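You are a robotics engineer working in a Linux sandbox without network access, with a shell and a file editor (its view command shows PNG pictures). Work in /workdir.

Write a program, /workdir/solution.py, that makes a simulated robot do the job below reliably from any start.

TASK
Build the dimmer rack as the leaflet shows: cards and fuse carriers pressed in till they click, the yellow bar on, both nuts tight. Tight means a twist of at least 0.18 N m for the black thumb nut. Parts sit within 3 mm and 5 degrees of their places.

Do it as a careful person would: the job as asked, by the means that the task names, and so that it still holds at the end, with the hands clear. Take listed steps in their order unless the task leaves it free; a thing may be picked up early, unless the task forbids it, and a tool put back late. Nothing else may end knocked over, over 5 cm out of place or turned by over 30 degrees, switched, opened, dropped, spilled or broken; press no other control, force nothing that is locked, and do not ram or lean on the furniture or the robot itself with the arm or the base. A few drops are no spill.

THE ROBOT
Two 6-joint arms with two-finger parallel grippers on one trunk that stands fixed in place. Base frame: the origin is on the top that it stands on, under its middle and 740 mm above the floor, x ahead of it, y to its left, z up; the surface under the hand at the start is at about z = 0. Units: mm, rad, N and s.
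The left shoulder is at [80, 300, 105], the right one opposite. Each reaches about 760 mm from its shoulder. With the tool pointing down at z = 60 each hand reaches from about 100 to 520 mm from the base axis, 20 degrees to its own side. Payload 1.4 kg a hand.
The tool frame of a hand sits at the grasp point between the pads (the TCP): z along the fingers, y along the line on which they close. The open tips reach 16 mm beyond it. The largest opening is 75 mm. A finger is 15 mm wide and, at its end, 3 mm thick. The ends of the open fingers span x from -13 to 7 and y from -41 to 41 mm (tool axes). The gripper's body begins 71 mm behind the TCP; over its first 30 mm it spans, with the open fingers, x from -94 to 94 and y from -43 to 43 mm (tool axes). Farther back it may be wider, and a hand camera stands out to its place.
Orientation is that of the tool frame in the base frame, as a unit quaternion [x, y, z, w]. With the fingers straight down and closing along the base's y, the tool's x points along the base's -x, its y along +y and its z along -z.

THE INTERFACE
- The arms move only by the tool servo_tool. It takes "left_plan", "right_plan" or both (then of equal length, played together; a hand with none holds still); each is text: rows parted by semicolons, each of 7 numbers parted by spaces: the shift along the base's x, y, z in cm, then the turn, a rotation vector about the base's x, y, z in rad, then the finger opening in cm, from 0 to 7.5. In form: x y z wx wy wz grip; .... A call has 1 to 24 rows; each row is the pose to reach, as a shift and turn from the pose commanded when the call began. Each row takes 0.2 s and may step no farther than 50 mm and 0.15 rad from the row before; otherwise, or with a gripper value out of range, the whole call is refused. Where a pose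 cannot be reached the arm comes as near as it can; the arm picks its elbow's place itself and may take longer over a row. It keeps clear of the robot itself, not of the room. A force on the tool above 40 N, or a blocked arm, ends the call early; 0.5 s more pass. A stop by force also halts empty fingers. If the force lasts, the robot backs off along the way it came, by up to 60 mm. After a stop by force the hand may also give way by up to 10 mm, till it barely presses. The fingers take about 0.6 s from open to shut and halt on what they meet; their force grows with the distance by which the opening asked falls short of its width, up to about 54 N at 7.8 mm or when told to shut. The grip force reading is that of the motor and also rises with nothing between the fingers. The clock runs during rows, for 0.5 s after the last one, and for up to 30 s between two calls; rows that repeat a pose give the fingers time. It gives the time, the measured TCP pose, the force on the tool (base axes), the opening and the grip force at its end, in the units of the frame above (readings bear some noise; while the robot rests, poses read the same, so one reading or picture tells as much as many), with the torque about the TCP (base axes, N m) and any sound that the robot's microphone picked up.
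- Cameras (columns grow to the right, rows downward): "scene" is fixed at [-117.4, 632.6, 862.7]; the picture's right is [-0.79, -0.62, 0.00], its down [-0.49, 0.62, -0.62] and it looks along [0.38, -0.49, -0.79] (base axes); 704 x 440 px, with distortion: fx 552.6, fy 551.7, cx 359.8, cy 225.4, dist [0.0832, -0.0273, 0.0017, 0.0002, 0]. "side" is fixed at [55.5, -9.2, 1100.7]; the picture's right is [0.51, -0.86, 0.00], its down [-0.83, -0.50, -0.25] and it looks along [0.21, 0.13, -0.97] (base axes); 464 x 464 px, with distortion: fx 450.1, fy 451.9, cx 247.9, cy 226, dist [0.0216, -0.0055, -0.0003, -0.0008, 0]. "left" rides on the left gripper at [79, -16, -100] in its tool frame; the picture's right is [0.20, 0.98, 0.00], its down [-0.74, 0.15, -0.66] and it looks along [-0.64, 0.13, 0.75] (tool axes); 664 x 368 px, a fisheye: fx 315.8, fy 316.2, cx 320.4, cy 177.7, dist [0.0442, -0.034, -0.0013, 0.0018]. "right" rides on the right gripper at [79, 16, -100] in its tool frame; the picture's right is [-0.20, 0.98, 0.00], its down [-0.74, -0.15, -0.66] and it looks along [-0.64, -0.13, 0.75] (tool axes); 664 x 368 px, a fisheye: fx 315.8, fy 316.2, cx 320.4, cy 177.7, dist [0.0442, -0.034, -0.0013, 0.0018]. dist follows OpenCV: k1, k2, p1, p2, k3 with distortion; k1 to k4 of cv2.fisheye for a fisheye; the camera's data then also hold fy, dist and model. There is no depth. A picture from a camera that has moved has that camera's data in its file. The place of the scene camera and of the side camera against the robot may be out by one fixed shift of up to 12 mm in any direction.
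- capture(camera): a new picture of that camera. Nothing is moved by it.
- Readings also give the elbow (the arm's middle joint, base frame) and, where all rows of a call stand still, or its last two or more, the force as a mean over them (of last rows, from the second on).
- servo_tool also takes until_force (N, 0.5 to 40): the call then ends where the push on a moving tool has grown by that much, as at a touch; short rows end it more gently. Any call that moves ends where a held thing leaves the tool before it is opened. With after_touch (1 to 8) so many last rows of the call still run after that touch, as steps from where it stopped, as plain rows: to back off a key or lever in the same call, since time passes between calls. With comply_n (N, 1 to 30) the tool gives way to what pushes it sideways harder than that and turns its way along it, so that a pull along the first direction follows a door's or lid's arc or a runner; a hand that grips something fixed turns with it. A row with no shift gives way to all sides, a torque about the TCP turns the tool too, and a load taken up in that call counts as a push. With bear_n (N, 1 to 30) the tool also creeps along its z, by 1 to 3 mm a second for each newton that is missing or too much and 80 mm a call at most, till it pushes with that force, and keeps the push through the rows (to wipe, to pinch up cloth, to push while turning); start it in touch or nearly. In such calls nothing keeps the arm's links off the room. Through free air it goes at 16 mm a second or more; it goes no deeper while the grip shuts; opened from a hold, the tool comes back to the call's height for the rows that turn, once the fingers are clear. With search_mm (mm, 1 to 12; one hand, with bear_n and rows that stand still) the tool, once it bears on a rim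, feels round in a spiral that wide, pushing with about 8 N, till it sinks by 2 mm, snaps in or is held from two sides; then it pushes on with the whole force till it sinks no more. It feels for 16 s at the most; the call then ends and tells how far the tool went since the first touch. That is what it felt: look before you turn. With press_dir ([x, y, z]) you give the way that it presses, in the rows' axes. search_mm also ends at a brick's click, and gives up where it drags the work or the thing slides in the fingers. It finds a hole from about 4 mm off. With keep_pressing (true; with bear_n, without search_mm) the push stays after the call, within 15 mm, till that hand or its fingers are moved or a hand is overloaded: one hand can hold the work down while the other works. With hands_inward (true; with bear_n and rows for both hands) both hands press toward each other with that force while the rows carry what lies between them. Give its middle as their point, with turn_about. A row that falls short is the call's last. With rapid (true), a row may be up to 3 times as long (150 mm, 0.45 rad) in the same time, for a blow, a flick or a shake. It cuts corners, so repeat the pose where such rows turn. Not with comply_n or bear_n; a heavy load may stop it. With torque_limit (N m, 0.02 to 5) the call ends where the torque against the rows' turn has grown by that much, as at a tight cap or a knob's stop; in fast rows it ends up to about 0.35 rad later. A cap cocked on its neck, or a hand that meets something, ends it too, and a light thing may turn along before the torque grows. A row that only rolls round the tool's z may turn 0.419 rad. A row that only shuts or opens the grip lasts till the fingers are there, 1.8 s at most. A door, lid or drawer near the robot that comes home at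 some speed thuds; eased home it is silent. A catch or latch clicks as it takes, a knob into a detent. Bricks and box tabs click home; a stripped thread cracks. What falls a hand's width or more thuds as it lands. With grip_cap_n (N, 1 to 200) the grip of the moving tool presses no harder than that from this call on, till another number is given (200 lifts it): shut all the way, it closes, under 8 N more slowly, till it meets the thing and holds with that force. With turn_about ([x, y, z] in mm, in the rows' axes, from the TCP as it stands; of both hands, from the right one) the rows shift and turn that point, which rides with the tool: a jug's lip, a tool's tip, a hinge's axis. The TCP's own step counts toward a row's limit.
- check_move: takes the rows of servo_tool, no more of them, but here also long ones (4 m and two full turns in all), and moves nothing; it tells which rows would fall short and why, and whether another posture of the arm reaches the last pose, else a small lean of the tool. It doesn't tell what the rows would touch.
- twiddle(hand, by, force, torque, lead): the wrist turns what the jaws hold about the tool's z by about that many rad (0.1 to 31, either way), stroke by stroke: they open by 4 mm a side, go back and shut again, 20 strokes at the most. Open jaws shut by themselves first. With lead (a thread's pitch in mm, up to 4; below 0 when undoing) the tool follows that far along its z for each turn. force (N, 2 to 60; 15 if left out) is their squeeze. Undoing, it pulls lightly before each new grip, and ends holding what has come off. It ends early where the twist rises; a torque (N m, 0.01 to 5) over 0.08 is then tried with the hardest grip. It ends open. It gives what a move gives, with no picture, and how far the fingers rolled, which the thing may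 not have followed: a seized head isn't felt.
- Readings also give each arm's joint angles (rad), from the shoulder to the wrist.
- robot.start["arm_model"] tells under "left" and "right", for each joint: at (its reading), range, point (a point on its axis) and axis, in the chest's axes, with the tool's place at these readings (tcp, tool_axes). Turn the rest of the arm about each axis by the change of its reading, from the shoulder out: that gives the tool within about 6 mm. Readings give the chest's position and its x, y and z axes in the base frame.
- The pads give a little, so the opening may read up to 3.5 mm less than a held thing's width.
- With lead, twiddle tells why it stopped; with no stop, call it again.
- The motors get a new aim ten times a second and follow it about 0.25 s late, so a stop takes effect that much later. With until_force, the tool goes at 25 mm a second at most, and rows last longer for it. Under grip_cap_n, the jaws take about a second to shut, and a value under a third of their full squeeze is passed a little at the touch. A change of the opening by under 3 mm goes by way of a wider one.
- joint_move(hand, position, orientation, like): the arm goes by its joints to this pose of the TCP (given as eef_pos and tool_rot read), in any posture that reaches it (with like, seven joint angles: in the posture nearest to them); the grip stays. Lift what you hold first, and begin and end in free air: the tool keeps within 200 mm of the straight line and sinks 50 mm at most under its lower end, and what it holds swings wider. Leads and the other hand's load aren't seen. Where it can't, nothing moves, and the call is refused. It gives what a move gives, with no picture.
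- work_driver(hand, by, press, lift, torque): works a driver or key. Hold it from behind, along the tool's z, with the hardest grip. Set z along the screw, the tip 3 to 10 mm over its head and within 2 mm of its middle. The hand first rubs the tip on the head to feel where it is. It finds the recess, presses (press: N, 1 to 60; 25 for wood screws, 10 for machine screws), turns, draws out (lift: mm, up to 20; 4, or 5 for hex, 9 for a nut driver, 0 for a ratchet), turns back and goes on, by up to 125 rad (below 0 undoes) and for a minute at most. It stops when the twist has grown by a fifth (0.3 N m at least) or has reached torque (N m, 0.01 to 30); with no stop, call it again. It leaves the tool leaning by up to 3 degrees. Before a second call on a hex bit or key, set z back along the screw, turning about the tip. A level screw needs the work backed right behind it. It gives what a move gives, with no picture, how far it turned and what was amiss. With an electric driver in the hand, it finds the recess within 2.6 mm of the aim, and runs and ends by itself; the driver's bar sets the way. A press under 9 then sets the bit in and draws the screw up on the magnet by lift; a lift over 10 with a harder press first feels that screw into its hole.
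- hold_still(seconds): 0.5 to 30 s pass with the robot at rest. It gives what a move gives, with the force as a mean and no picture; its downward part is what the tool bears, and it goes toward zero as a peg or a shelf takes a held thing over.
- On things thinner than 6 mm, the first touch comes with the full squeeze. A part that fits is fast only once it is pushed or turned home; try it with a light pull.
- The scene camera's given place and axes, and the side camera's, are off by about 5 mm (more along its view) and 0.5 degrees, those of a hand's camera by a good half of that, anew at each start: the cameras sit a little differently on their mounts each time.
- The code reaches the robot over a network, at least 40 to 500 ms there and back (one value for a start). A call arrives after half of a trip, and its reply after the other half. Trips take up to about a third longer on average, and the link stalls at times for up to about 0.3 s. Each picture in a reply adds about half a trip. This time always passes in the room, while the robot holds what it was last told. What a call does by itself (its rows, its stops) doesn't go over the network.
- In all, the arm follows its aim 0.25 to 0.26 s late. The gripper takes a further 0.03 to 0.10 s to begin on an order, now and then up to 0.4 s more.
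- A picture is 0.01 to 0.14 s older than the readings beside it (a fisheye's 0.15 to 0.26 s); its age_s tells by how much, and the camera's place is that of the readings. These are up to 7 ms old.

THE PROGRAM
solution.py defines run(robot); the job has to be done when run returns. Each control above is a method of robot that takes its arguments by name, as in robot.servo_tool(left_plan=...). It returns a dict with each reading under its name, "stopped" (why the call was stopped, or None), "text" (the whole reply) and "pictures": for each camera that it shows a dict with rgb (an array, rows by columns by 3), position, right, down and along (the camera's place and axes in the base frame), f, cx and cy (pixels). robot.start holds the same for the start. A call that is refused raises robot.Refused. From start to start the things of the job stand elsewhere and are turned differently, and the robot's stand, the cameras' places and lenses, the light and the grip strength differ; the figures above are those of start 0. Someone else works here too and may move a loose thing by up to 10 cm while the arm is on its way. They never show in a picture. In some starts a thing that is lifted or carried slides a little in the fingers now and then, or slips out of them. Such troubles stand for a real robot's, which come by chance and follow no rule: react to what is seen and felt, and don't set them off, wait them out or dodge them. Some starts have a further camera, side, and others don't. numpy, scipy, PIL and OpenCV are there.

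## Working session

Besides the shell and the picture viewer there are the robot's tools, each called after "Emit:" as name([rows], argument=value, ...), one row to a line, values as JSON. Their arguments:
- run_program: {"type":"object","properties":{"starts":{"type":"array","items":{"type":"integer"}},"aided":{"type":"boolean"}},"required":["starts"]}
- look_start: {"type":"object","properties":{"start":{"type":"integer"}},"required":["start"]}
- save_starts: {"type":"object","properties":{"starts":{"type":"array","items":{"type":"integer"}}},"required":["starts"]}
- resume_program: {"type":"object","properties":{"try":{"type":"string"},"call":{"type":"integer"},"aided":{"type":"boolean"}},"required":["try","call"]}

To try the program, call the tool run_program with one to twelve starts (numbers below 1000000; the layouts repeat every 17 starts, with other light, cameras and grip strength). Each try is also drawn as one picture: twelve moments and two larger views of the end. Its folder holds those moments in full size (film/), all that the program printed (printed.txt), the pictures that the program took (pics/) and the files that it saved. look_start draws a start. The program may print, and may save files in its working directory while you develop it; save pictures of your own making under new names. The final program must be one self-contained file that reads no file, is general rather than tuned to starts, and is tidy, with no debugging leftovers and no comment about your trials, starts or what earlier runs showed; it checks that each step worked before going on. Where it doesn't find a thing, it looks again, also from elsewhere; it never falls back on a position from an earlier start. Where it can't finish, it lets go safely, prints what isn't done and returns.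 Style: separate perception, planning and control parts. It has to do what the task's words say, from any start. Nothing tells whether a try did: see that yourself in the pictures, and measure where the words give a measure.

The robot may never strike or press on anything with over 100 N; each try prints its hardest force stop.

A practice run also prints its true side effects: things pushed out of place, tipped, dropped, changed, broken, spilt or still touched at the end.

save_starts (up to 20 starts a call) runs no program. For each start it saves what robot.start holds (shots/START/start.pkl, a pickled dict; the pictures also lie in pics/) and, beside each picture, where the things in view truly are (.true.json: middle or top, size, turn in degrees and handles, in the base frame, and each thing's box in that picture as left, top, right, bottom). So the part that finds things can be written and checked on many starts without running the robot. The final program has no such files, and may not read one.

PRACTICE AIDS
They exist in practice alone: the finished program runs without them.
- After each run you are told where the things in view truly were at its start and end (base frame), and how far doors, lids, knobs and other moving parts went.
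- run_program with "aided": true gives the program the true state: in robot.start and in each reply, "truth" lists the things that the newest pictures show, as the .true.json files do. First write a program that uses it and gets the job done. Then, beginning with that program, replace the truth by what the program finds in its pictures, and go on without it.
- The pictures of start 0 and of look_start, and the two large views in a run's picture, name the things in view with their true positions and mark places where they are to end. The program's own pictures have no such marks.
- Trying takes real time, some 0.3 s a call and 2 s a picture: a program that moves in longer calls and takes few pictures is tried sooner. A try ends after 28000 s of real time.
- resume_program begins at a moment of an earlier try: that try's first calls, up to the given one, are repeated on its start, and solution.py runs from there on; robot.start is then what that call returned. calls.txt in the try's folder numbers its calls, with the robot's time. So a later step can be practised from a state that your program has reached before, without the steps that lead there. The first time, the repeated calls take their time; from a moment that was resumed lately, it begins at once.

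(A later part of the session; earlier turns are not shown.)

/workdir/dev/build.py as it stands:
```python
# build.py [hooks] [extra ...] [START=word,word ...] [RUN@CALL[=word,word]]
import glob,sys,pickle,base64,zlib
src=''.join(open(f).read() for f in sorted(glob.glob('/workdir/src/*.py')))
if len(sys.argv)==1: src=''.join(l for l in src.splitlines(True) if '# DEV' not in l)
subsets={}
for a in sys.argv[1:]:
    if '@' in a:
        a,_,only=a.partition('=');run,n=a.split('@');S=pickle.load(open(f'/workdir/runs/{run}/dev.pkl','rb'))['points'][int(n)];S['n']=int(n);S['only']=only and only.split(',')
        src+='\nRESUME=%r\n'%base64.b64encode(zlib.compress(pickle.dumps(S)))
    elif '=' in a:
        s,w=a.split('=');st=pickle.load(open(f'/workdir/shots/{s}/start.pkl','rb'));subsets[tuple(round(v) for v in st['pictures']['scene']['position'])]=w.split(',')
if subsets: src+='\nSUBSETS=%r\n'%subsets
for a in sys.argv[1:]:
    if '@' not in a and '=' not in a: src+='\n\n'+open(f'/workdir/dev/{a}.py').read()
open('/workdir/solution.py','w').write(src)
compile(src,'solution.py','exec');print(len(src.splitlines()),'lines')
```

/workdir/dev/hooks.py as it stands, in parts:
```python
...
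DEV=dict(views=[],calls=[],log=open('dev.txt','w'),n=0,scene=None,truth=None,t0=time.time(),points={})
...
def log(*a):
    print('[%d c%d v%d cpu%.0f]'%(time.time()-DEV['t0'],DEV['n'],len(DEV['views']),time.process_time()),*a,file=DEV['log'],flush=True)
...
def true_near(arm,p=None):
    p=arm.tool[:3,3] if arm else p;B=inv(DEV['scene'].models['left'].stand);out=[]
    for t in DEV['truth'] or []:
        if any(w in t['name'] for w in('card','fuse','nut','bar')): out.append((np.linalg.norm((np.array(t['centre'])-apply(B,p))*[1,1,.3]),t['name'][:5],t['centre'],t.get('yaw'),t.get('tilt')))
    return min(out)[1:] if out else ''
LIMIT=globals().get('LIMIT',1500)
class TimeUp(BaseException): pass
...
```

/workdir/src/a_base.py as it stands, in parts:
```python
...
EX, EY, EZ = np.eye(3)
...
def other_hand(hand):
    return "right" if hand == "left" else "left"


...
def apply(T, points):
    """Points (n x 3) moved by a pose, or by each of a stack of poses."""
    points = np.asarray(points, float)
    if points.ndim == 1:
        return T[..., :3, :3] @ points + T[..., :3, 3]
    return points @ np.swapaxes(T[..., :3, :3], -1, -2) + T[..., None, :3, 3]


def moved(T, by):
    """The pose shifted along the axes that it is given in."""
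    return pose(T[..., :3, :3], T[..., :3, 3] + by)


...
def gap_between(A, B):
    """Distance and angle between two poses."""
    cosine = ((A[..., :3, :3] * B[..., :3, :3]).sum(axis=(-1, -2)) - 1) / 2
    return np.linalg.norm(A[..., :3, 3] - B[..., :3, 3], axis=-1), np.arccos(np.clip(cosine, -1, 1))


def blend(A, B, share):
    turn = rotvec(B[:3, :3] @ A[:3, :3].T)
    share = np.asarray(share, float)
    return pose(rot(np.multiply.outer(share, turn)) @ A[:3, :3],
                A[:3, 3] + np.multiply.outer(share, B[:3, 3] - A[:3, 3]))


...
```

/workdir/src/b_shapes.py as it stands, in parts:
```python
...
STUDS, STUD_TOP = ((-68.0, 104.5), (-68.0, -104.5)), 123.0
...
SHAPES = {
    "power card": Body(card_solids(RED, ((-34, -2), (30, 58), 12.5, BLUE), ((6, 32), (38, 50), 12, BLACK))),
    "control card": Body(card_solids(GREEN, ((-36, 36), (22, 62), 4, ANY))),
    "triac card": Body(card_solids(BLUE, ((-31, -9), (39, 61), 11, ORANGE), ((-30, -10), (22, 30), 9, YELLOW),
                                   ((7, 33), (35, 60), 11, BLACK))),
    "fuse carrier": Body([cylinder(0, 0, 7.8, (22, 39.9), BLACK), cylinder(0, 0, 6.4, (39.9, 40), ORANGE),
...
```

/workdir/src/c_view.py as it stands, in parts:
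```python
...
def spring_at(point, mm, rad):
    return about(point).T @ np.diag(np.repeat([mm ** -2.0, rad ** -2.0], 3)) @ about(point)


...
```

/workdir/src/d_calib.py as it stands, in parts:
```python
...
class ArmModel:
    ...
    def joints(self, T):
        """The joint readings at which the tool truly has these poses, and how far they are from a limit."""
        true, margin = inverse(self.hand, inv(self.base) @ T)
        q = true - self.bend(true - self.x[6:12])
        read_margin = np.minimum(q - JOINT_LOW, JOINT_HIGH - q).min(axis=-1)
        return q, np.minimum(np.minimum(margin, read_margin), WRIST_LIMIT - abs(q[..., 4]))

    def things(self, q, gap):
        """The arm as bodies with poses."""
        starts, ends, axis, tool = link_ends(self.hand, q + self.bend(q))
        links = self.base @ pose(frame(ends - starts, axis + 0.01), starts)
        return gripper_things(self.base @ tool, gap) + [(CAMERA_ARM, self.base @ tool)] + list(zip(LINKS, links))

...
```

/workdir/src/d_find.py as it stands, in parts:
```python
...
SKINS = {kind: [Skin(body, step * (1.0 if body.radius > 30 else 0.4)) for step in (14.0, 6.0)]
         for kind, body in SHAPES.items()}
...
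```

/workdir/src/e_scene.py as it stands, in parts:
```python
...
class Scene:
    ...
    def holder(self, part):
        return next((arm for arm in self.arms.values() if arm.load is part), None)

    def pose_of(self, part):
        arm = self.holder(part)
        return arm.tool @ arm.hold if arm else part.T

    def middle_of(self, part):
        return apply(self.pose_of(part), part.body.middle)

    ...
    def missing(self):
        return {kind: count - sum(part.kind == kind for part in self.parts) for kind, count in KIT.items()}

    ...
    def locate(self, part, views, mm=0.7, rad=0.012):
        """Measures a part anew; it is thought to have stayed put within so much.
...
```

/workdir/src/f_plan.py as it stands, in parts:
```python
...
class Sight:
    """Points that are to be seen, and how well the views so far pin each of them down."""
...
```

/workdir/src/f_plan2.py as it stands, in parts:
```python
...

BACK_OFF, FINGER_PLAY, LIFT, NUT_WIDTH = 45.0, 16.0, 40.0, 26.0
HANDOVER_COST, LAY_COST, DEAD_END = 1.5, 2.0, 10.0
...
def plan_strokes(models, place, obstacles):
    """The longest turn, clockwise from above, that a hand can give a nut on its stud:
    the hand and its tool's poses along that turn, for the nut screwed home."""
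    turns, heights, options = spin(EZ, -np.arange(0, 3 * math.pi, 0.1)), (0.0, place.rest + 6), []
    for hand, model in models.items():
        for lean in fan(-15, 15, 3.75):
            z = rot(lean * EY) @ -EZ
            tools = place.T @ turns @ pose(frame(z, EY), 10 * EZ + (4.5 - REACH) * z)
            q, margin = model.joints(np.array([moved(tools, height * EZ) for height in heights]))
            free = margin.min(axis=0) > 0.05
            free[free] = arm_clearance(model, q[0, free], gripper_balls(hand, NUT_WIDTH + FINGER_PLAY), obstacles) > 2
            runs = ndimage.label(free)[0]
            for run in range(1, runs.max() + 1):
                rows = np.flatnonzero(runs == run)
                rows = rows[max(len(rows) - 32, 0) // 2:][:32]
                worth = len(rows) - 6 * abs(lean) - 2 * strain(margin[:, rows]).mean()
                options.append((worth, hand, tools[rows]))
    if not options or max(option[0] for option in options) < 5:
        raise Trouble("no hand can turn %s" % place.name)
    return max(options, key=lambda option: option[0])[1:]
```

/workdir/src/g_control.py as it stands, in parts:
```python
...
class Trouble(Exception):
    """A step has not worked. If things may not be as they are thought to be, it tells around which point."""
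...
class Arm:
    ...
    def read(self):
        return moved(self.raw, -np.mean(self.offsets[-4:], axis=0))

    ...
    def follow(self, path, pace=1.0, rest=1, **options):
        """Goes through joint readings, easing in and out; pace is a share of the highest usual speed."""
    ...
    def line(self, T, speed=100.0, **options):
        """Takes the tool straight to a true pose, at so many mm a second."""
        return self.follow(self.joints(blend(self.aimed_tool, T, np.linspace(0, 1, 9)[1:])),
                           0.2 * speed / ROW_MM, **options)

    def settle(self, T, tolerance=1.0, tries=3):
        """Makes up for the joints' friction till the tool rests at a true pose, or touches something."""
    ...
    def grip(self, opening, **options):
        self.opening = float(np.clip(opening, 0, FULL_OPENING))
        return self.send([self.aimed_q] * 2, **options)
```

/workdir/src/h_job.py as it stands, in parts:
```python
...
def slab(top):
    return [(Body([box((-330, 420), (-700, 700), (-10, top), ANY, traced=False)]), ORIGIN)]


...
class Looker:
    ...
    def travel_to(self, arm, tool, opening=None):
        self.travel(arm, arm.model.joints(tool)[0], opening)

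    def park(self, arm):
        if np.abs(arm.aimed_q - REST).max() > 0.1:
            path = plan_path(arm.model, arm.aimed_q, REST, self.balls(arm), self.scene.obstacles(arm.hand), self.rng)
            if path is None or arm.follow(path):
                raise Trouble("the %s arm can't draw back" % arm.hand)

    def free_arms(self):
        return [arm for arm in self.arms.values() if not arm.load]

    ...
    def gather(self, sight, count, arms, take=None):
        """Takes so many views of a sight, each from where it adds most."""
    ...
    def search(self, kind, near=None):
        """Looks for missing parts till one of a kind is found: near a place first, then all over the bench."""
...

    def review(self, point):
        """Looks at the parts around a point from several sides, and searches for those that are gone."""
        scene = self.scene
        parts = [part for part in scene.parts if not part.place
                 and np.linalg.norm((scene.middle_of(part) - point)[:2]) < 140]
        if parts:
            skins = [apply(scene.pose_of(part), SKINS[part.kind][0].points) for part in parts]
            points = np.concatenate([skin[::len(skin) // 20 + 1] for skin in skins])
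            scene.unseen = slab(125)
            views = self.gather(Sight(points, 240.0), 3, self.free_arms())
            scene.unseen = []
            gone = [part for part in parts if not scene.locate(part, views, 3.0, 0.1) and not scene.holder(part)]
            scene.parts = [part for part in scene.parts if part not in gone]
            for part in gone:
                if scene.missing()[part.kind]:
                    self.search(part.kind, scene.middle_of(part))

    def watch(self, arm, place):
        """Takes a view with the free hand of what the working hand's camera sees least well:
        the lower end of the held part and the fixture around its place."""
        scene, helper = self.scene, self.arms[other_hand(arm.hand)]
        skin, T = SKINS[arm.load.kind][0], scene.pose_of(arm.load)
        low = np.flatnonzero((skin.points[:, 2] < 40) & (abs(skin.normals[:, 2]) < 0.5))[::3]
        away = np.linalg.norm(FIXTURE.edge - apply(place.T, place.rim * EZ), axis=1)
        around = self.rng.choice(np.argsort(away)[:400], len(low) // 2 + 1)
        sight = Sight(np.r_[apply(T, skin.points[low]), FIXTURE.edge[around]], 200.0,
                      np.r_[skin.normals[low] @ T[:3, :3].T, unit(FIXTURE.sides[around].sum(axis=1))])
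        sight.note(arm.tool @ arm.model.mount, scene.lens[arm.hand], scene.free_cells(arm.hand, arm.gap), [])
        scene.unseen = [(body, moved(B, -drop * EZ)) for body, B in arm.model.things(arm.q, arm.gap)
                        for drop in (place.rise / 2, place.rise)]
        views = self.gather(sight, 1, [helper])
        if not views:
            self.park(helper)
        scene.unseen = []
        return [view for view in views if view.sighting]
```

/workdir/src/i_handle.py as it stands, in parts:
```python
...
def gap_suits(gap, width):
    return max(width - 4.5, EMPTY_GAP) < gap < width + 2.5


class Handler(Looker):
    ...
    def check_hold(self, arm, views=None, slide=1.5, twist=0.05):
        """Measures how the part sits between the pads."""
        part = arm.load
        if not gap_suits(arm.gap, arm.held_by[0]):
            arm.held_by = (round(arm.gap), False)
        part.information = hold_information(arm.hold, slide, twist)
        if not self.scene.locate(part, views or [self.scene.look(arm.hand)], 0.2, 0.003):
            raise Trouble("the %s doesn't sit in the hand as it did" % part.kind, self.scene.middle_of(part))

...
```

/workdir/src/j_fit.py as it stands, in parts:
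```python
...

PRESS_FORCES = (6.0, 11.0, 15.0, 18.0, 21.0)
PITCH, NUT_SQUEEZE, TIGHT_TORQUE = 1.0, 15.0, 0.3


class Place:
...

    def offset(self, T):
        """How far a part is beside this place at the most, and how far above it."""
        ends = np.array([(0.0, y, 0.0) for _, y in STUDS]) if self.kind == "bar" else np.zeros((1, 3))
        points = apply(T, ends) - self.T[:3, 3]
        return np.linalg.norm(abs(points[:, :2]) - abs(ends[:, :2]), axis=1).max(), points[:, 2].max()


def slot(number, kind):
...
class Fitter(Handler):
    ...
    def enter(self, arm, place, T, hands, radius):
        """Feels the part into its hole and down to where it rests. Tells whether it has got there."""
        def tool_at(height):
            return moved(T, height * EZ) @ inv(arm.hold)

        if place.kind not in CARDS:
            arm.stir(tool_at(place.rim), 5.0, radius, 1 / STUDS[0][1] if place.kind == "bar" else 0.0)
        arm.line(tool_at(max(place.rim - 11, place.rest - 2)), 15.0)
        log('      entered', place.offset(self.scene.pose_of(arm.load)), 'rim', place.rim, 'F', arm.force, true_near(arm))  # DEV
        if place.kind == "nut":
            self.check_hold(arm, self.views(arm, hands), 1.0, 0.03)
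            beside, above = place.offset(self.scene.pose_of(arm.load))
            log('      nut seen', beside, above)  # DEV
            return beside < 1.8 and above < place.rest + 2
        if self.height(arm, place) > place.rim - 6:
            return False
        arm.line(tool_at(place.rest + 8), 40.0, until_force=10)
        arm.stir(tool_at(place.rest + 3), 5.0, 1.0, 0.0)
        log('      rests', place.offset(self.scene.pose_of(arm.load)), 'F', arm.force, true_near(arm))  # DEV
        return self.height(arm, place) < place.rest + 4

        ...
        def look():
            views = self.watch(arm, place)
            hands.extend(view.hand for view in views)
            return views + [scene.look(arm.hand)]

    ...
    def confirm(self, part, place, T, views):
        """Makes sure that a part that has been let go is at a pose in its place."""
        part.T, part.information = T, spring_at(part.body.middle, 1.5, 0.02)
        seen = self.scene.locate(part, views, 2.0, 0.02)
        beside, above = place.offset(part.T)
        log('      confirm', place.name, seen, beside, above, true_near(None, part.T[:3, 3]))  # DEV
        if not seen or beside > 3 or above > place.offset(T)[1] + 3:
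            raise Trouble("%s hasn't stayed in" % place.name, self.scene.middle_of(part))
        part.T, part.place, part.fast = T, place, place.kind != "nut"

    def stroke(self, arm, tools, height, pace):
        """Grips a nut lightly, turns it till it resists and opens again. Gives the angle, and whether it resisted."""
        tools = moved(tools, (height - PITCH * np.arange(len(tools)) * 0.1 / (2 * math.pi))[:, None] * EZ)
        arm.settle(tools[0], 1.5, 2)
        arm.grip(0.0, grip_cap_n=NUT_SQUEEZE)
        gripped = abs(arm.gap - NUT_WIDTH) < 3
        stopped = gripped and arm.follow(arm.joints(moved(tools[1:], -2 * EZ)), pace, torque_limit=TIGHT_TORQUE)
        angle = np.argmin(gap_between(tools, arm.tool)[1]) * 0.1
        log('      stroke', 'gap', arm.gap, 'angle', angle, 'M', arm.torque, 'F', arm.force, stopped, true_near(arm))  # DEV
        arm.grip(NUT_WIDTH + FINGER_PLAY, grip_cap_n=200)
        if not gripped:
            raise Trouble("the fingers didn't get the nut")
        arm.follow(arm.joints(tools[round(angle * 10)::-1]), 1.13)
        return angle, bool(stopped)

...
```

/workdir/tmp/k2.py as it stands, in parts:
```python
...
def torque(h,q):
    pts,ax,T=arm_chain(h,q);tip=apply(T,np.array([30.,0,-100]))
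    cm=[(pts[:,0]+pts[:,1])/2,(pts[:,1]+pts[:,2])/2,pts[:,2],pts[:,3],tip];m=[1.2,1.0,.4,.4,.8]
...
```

```bash
cd /workdir; python3 - <<'E'
p='src/j_fit.py';s=open(p).read()
s=s.replace("""PRESS_FORCES = (6.0, 11.0, 15.0, 18.0, 21.0)
PITCH, NUT_SQUEEZE, TIGHT_TORQUE = 1.0, 15.0, 0.3
""","""PRESS_FORCES = (7.0, 12.0, 16.0, 20.0, 24.0, 27.0)
PITCH, STROKE_STEP, RUN_SQUEEZE = 1.0, 0.1, 35.0
SEATED_TORQUE, TIGHT_TORQUE, NUT_STIFFNESS = 0.15, 0.28, 0.7
""")
s=s.replace('''    def offset(self, T):
        """How far a part is beside this place at the most, and how far above it."""
        ends = np.array([(0.0, y, 0.0) for _, y in STUDS]) if self.kind == "bar" else np.zeros((1, 3))
        points = apply(T, ends) - self.T[:3, 3]
        return np.linalg.norm(abs(points[:, :2]) - abs(ends[:, :2]), axis=1).max(), points[:, 2].max()
''','''    def offset(self, T):
        """How far the top of a part is beside this place at the most, and how far above it."""
        top = SHAPES[self.kind].high[:, 2].max()
        ends = np.array([(0.0, y, top) for _, y in STUDS] if self.kind == "bar" else [(0.0, 0.0, top)])
        points = apply(T, ends) - self.T[:3, 3]
        return np.linalg.norm(abs(points[:, :2]) - abs(ends[:, :2]), axis=1).max(), points[:, 2].max() - top
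''')
s=s.replace("return self.height(arm, place) < place.rest + 4","return self.height(arm, place) < place.rest + 7")
s=s.replace("if not seen or beside > 3 or above","if not seen or beside > 4 or above")
a=s.index("    def stroke(self")
s=s[:a]+'''    def run_down(self, arm, tools, drags):
        """Turns a gripped nut along some tool poses. Tells whether it has met the bar."""
        if arm.follow(arm.joints(tools[1:]), 1.13, torque_limit=SEATED_TORQUE):
            return True
        drags.append(arm.torque[2])
        return drags[-1] - np.median(drags) > SEATED_TORQUE

    def tighten(self, arm, tools, drags):
        """Turns a gripped nut in ever smaller steps. Tells whether the wrist has felt that it is tight."""
        at, twists = 0.0, [0.0, 0.0]
        while min(twists[-2:]) < TIGHT_TORQUE:
            at += np.clip(0.7 * (TIGHT_TORQUE - twists[-1]) / NUT_STIFFNESS, 0.015, 0.2) / STROKE_STEP
            if at > len(tools) - 1 or len(twists) > 30 or not gap_suits(arm.gap, NUT_WIDTH):
                return False
            arm.follow([arm.joints(blend(tools[int(at)], tools[math.ceil(at)], at % 1))], 0.5, rest=2)
            twists.append(arm.torque[2] - np.median(drags))
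            log('      twist %.2f at %.2f' % (twists[-1], at * STROKE_STEP), true_near(arm))  # DEV
        return True

    def stroke(self, arm, tools, seated, drags):
        """Grips a nut, runs it down or tightens it, opens and turns back. Gives the angle and whether it is done."""
        arm.settle(tools[0], 1.5, 2)
        arm.grip(0.0, grip_cap_n=200 if seated else RUN_SQUEEZE)
        gripped = gap_suits(arm.gap, NUT_WIDTH)
        done = gripped and (self.tighten if seated else self.run_down)(arm, moved(tools, -1.5 * EZ), drags)
        last = np.argmin(gap_between(tools, arm.tool)[1])
        log('      stroke', 'gap', arm.gap, 'angle', last, 'M', arm.torque, 'F', arm.force, done, true_near(arm))  # DEV
        arm.grip(NUT_WIDTH + FINGER_PLAY, grip_cap_n=200)
        arm.follow(arm.joints(tools[last::-1]), 1.13)
        if not gripped:
            raise Trouble("the fingers didn't get the nut")
        return last * STROKE_STEP, done

    def screw(self, part):
        """Runs a nut down its stud, stroke by stroke, and tightens it."""
        scene, place = self.scene, part.place
        hand, tools = plan_strokes(scene.models, place, scene.things([part]))
        arm, height, middle = self.arms[hand], place.offset(part.T)[1], len(tools) // 2
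        sunk = PITCH * STROKE_STEP * np.arange(len(tools))[:, None] / (2 * math.pi)
        log('   strokes', hand, len(tools), tools[0][:3, 2], true_near(None, part.T[:3, 3]))  # DEV
        self.park(self.arms[other_hand(hand)])
        self.travel_to(arm, moved(tools[middle], (height + place.back) * EZ), NUT_WIDTH + FINGER_PLAY)
        seated, tight, drags, left = False, False, [0.05], 2 * math.pi * (height + 3) / PITCH
        try:
            scene.look(hand)
            arm.line(moved(tools[middle], height * EZ), 30.0, until_force=12)
            arm.follow(arm.joints(moved(tools[middle::-1], height * EZ)))
            while left > 0 and not tight:
                angle, done = self.stroke(arm, moved(tools, (height - sunk) * EZ), seated, drags)
                seated, tight = done, seated and done
                left, height = left - max(angle, 1.0), max(height - PITCH * angle / (2 * math.pi), 0.0)
        finally:
            arm.follow(arm.joints(moved(tools[:middle + 1], height * EZ)))
            arm.line(moved(arm.aimed_tool, place.back * EZ), 40.0)
            part.T, part.information = moved(place.T, height * EZ), spring_at(part.body.middle, 2.0, 0.02)
            seen = scene.locate(part, [scene.look(hand)], 2.0, 0.02)
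            beside, above = place.offset(part.T)
            log('      screwed', seen, beside, above, tight, true_near(arm))  # DEV
            if not seen or beside > 4:
                part.place = None
                raise Trouble("%s has come off" % place.name, scene.middle_of(part))
            part.T, part.fast = moved(place.T, max(above, 0.0) * EZ), tight and above < 2.5
'''
open(p,'w').write(s)
p='src/i_handle.py';s=open(p).read()
s=s.replace('''        if not self.scene.locate(part, views or [self.scene.look(arm.hand)], 0.2, 0.003):
            raise''','''        if not (self.scene.locate(part, views or [self.scene.look(arm.hand)], 0.2, 0.003)
                or self.scene.locate(part, self.look_round([part], 2), slide, twist)):
            raise''')
open(p,'w').write(s)
p='src/h_job.py';s=open(p).read()
a=s.index("    def review(self");b=s.index("    def watch(")
s=s[:a]+'''    def look_round(self, parts, count):
        """Views of some parts from several sides."""
        scene = self.scene
        skins = [apply(scene.pose_of(part), SKINS[part.kind][0].points) for part in parts]
        scene.unseen = slab(125)
        views = self.gather(Sight(np.concatenate([skin[::len(skin) // 20 + 1] for skin in skins]), 240.0),
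                            count, self.free_arms())
        scene.unseen = []
        return views

    def review(self, point):
        """Looks at the parts around a point again, and searches for those that are gone."""
        scene = self.scene
        parts = [part for part in scene.parts if not part.place
                 and np.linalg.norm((scene.middle_of(part) - point)[:2]) < 140]
        views = self.look_round(parts, 3) if parts else []
        gone = [part for part in parts if not scene.locate(part, views, 3.0, 0.1) and not scene.holder(part)]
        scene.parts = [part for part in scene.parts if part not in gone]
        for part in gone:
            if scene.missing()[part.kind]:
                self.search(part.kind, scene.middle_of(part))

'''+s[b:]
open(p,'w').write(s)
p='src/f_plan2.py';s=open(p).read()
s=s.replace("-np.arange(0, 3 * math.pi, 0.1))","-np.arange(0, 3 * math.pi, STROKE_STEP))")
s=s.replace("BACK_OFF, FINGER_PLAY, LIFT, NUT_WIDTH = 45.0, 16.0, 40.0, 26.0","BACK_OFF, FINGER_PLAY, LIFT, NUT_WIDTH, STROKE_STEP = 45.0, 16.0, 40.0, 26.0, 0.1")
open(p,'w').write(s)
p='src/j_fit.py';s=open(p).read()
s=s.replace("PITCH, STROKE_STEP, RUN_SQUEEZE = 1.0, 0.1, 35.0","PITCH, RUN_SQUEEZE = 1.0, 35.0")
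open(p,'w').write(s)
p='dev/hooks.py';s=open(p).read()
s=s.replace("get('LIMIT',1500)","get('LIMIT',3300)")
open(p,'w').write(s)
E
cat dev/fake.py; cat dev/load.py; cat src/d_calib.py
```

```text
# a robot that only follows its rows, to test the planning offline
import pickle
class Fake:
    class Refused(Exception): pass
    def __init__(s,start):
        s.start=pickle.load(open(f'/workdir/shots/{start}/start.pkl','rb'));s.T={h:pose(Rotation.from_quat(s.start[h+'_tool_rot']).as_matrix(),s.start[h+'_eef_pos']) for h in HANDS};s.gap={h:75. for h in HANDS};s.n=0
    def rep(s):
        r={'stopped':None,'text':''}
        for h in HANDS: r.update({h+'_tool_rot':Rotation.from_matrix(s.T[h][:3,:3]).as_quat(),h+'_eef_pos':s.T[h][:3,3],h+'_finger_gap':s.gap[h],h+'_force':[0,0,0],h+'_ft_torque':[0,0,0]})
        return r
    def servo_tool(s,**kw):
        for h in HANDS:
            if h+'_plan' in kw:
                R=np.array([[float(x) for x in r.split()] for r in kw[h+'_plan'].split(';')]);assert len(R)<=24;s.n+=len(R)
                P=pose(rot(R[:,3:6])@s.T[h][:3,:3],s.T[h][:3,3]+R[:,:3]*10);d,a=gap_between(np.r_[[s.T[h]],P[:-1]],P);assert d.max()<=50 and a.max()<=.15,(d,a)
                s.T[h]=P[-1];s.gap[h]=R[-1,6]*10
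        return s.rep()
    def capture(s,camera):
        C=s.T[camera]@MOUNT[camera];p=dict(s.start['pictures'][camera]);p.update(right=C[:3,0],down=C[:3,1],along=C[:3,2],position=C[:3,3]);return {'pictures':{camera:p}}
import glob,pickle,sys,os,time
for _f in sorted(glob.glob('/workdir/src/*.py')): exec(compile(open(_f).read(),_f,'exec'))
np.set_printoptions(precision=2,suppress=True,linewidth=200)
exec(open('/workdir/dev/fake.py').read())
log=print
def describe(G,g):
    T=G.T[g];return 'w%.0f@%s z%s x%s'%(G.width[g],apply(T,(0,0,10)).round(),T[:3,2].round(1),T[:3,0].round(1))


# =====================================================================================
# Perception, part 2: where the hands and their cameras truly are, learnt from the fixture
# =====================================================================================

WRIST_LIMIT = 1.35


class ArmModel:
    """Turns joint readings into true poses in the world. Its unknowns are the pose of the arm's foot,
    an offset and a sag of each joint, and the seat of the camera."""

    SPREAD = np.r_[[20] * 3, [0.02] * 3, [0.012] * 3, [0.04] * 3,
                   1e-6, 0.001, 0.002, 0.008, 0.01, 0.004, 2.5, 2.5, 5, [0.005] * 3]

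    def __init__(self, hand, stand):
        self.hand, self.stand, self.sightings, self.finger_sighting = hand, stand, [], None
        self.adopt(np.zeros(len(self.SPREAD)))

    def adopt(self, x):
        self.x, self.base, self.mount = x, self.foot(x), MOUNT[self.hand] @ small(x[18:])

    def foot(self, x):
        return self.stand @ shift(*ARM_BASE[self.hand]) @ small(x[..., :6]) @ shift(*-ARM_BASE[self.hand])

    def bend(self, q, x=None):
        """True joint angles less the read ones."""
        x = self.x if x is None else x
        return x[..., 6:12] + x[..., 12:18] * gravity_torques(self.hand, q)

    def tool(self, q):
        """The tool's true pose at these joint readings."""
        return self.base @ forward(self.hand, q + self.bend(q))

    def camera(self, q, x):
        return self.foot(x) @ forward(self.hand, q + self.bend(q, x)) @ MOUNT[self.hand] @ small(x[..., 18:])

    def joints(self, T):
        """The joint readings at which the tool truly has these poses, and how far they are from a limit."""
        true, margin = inverse(self.hand, inv(self.base) @ T)
        q = true - self.bend(true - self.x[6:12])
        read_margin = np.minimum(q - JOINT_LOW, JOINT_HIGH - q).min(axis=-1)
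        return q, np.minimum(np.minimum(margin, read_margin), WRIST_LIMIT - abs(q[..., 4]))

    def things(self, q, gap):
        """The arm as bodies with poses."""
        starts, ends, axis, tool = link_ends(self.hand, q + self.bend(q))
        links = self.base @ pose(frame(ends - starts, axis + 0.01), starts)
        return gripper_things(self.base @ tool, gap) + [(CAMERA_ARM, self.base @ tool)] + list(zip(LINKS, links))

    def refit(self):
        """Fits the unknowns to all sightings, trusting those less that don't go with the rest."""
        q, seen, weight = (np.array(column) for column in zip(*self.sightings))
        x, probes = self.x, np.r_[np.zeros((1, len(self.x))), np.diag(1e-3 * self.SPREAD)]
        for round_ in range(5):
            trials = (x + probes)[:, None]
            misfit, weights = six(seen @ inv(self.camera(q, trials))), weight
            if self.finger_sighting:
                mount, finger_weight = self.finger_sighting
                misfit = np.concatenate([misfit, six(mount @ inv(MOUNT[self.hand] @ small(trials[..., 18:])))], 1)
                weights = np.r_[weight, finger_weight[None]]
            slopes = np.moveaxis(misfit[1:] - misfit[0], 0, -1) / 1e-3
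            strain = np.einsum("ni,nij,nj->n", misfit[0], weights, misfit[0])
            weights = weights / (1 + strain / max(12.0, 2 * np.median(strain)))[:, None, None]
            pull = np.einsum("nik,nij->kj", slopes, weights @ misfit[0][..., None])[:, 0] + x / self.SPREAD
            stiffness = np.einsum("nik,nil->kl", slopes, weights @ slopes) + np.eye(len(x))
            x = x - self.SPREAD * np.linalg.solve(stiffness, pull)
        self.adopt(x)


def loosened(information, spring):
    """The information that is left when a measured pose hangs on a spring."""
    return information - information @ np.linalg.solve(information + spring, information)


def slack_at(camera):
    return spring_at(camera[:3, 3], 0.45, 0.0018)


def place_view(view, models):
    """Sets the view's camera from the arm's model and its own sighting, and the robot's parts in it."""
    q, gap = view.stances[view.hand]
    model = models[view.hand]
    view.camera = model.tool(q) @ model.mount
    if view.sighting:
        seen, information = view.sighting
        misfit = six(seen @ inv(view.camera))
        view.camera = small(np.linalg.solve(information + slack_at(view.camera), information @ misfit)) @ view.camera
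    other = other_hand(view.hand)
    view.robot_parts = (gripper_things(view.camera @ inv(model.mount), gap) + model.things(q, gap)[4:6]
                        + models[other].things(*view.stances[other]) + [(STAND, model.base)])


def sight_fixture(view, others, reaches):
    """Measures the camera's pose against the fixture's edges. Gives the share of them that was found."""
    spring = spring_at(view.camera[:3, 3], 2.0 * reaches[0], 0.006 * reaches[0])
    T, share, information = fit_pose(FIXTURE, ORIGIN, [view], [(ROOM, ORIGIN)] + others, reaches, spring)
    view.sighting = (inv(T) @ view.camera, information) if share > 0.25 else None
    return share


def sighting_row(view):
    seen, information = view.sighting
    return view.stances[view.hand][0], seen, loosened(information, slack_at(seen))


def sight_fingers(views, model):
    """Measures the camera's seat against the open fingers, in a picture from which the background is washed out."""
    washed = View(np.uint8(np.sort([v.rgb for v in views], axis=0)[len(views) // 2:].mean(axis=0)),
                  views[0].lens, model.hand, None)
    washed.white, washed.camera = views[0].white, model.mount
    spring = spring_at(model.mount[:3, 3], 5.0, 0.004)
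    T, share, information = fit_pose(OPEN_FINGERS, ORIGIN, [washed], [], (12, 8, 5, 3, 2), spring)
    if share > 0.25:
        model.finger_sighting = (inv(T) @ washed.camera, loosened(information, spring_at(np.zeros(3), 0.3, 0.01)))
    return share


def board_white(views):
    """The colour that the lit board has for one camera."""
    samples = []
    for view in views:
        rays = view.lens.cell_rays[::4, ::4].reshape(-1, 3) @ view.camera[:3, :3].T
        colour = cast([(FIXTURE, ORIGIN)] + view.robot_parts, view.camera[:3, 3], rays)[1]
        samples.append(view.rgb[::8, ::8].reshape(-1, 3)[colour == BOARD] + 1.0)
    samples = np.concatenate(samples)
    plain = samples[(abs(np.log(samples[:, 2] / samples[:, 0])) < 0.3)
                    & (abs(np.log(samples[:, 1] ** 2 / samples[:, 0] / samples[:, 2])) < 0.3)]
    low, high = np.percentile(plain[:, 1], (55, 90))
    return np.median(plain[(plain[:, 1] >= low) & (plain[:, 1] <= high)], axis=0)


def search_fixture(views, models, rng):
    """Finds the fixture by its colours, and with it the wrists' largest errors."""
    on_mat = Body(FIXTURE.solids + [box((-240, 200), (-480, 480), (-1, 0), MAT, traced=False)], edge_step=500.0)
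    skin = Skin(on_mat, 30.0, lambda points, normals, areas: (areas > 300) & (normals[:, 2] > -0.5))
    clues = [Evidence(view, []) for view in views]
    for clue in clues:
        clue.fits = ndimage.uniform_filter(np.clip(clue.fits - clue.explained, -2.5, 2.5), (3, 3, 1))
        clue.explained[:] = 0

    def unknowns(states, hand):
        x = np.zeros((len(states), len(ArmModel.SPREAD)))
        x[:, [0, 1, 2, 9, 10, 11]] = states[:, 3:9] if hand == "left" else states[:, 9:15]
        return x

    def placement(states):
        return pose(axis_turn(2, states[:, 2]), np.c_[states[:, :2], np.zeros(len(states))])

    def score(states):
        return sum(clue.weigh(skin, inv(models[v.hand].camera(v.stances[v.hand][0], unknowns(states, v.hand)))
                              @ placement(states))[0] for v, clue in zip(views, clues))

    guesses = np.array([(x, y, turn) + (0.0,) * 12 for x in range(-120, 121, 30) for y in range(-300, 301, 30)
                        for turn in (-0.2, 0.0, 0.2)])
    spread = np.r_[12, 12, 0.03, [5, 5, 5, 0.02, 0.02, 0.02] * 2]
    rounds = [(4, 40, 1.0)] * 3 + [(1, 80, size) for size in (1.0, 0.7, 0.7, 0.5, 0.5, 0.3, 0.3, 0.2, 0.2)]
    best = evolve(score, guesses, np.add, spread, rounds, rng)[0][:1]
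    for hand, model in models.items():
        model.stand = inv(placement(best)[0]) @ model.stand
        model.adopt(unknowns(best, hand)[0])
```

```bash
cd /workdir; python3 dev/build.py hooks; python3 -m pyflakes solution.py 2>/dev/null | head; (nohup sh -c 'for i in $(seq 1 200); do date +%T; free -m | sed -n 2p; ps aux --sort=-rss | head -4 | cut -c1-140; uptime; sleep 30; done' > tmp/mon.txt 2>&1 &)
```

```text
2419 lines
```

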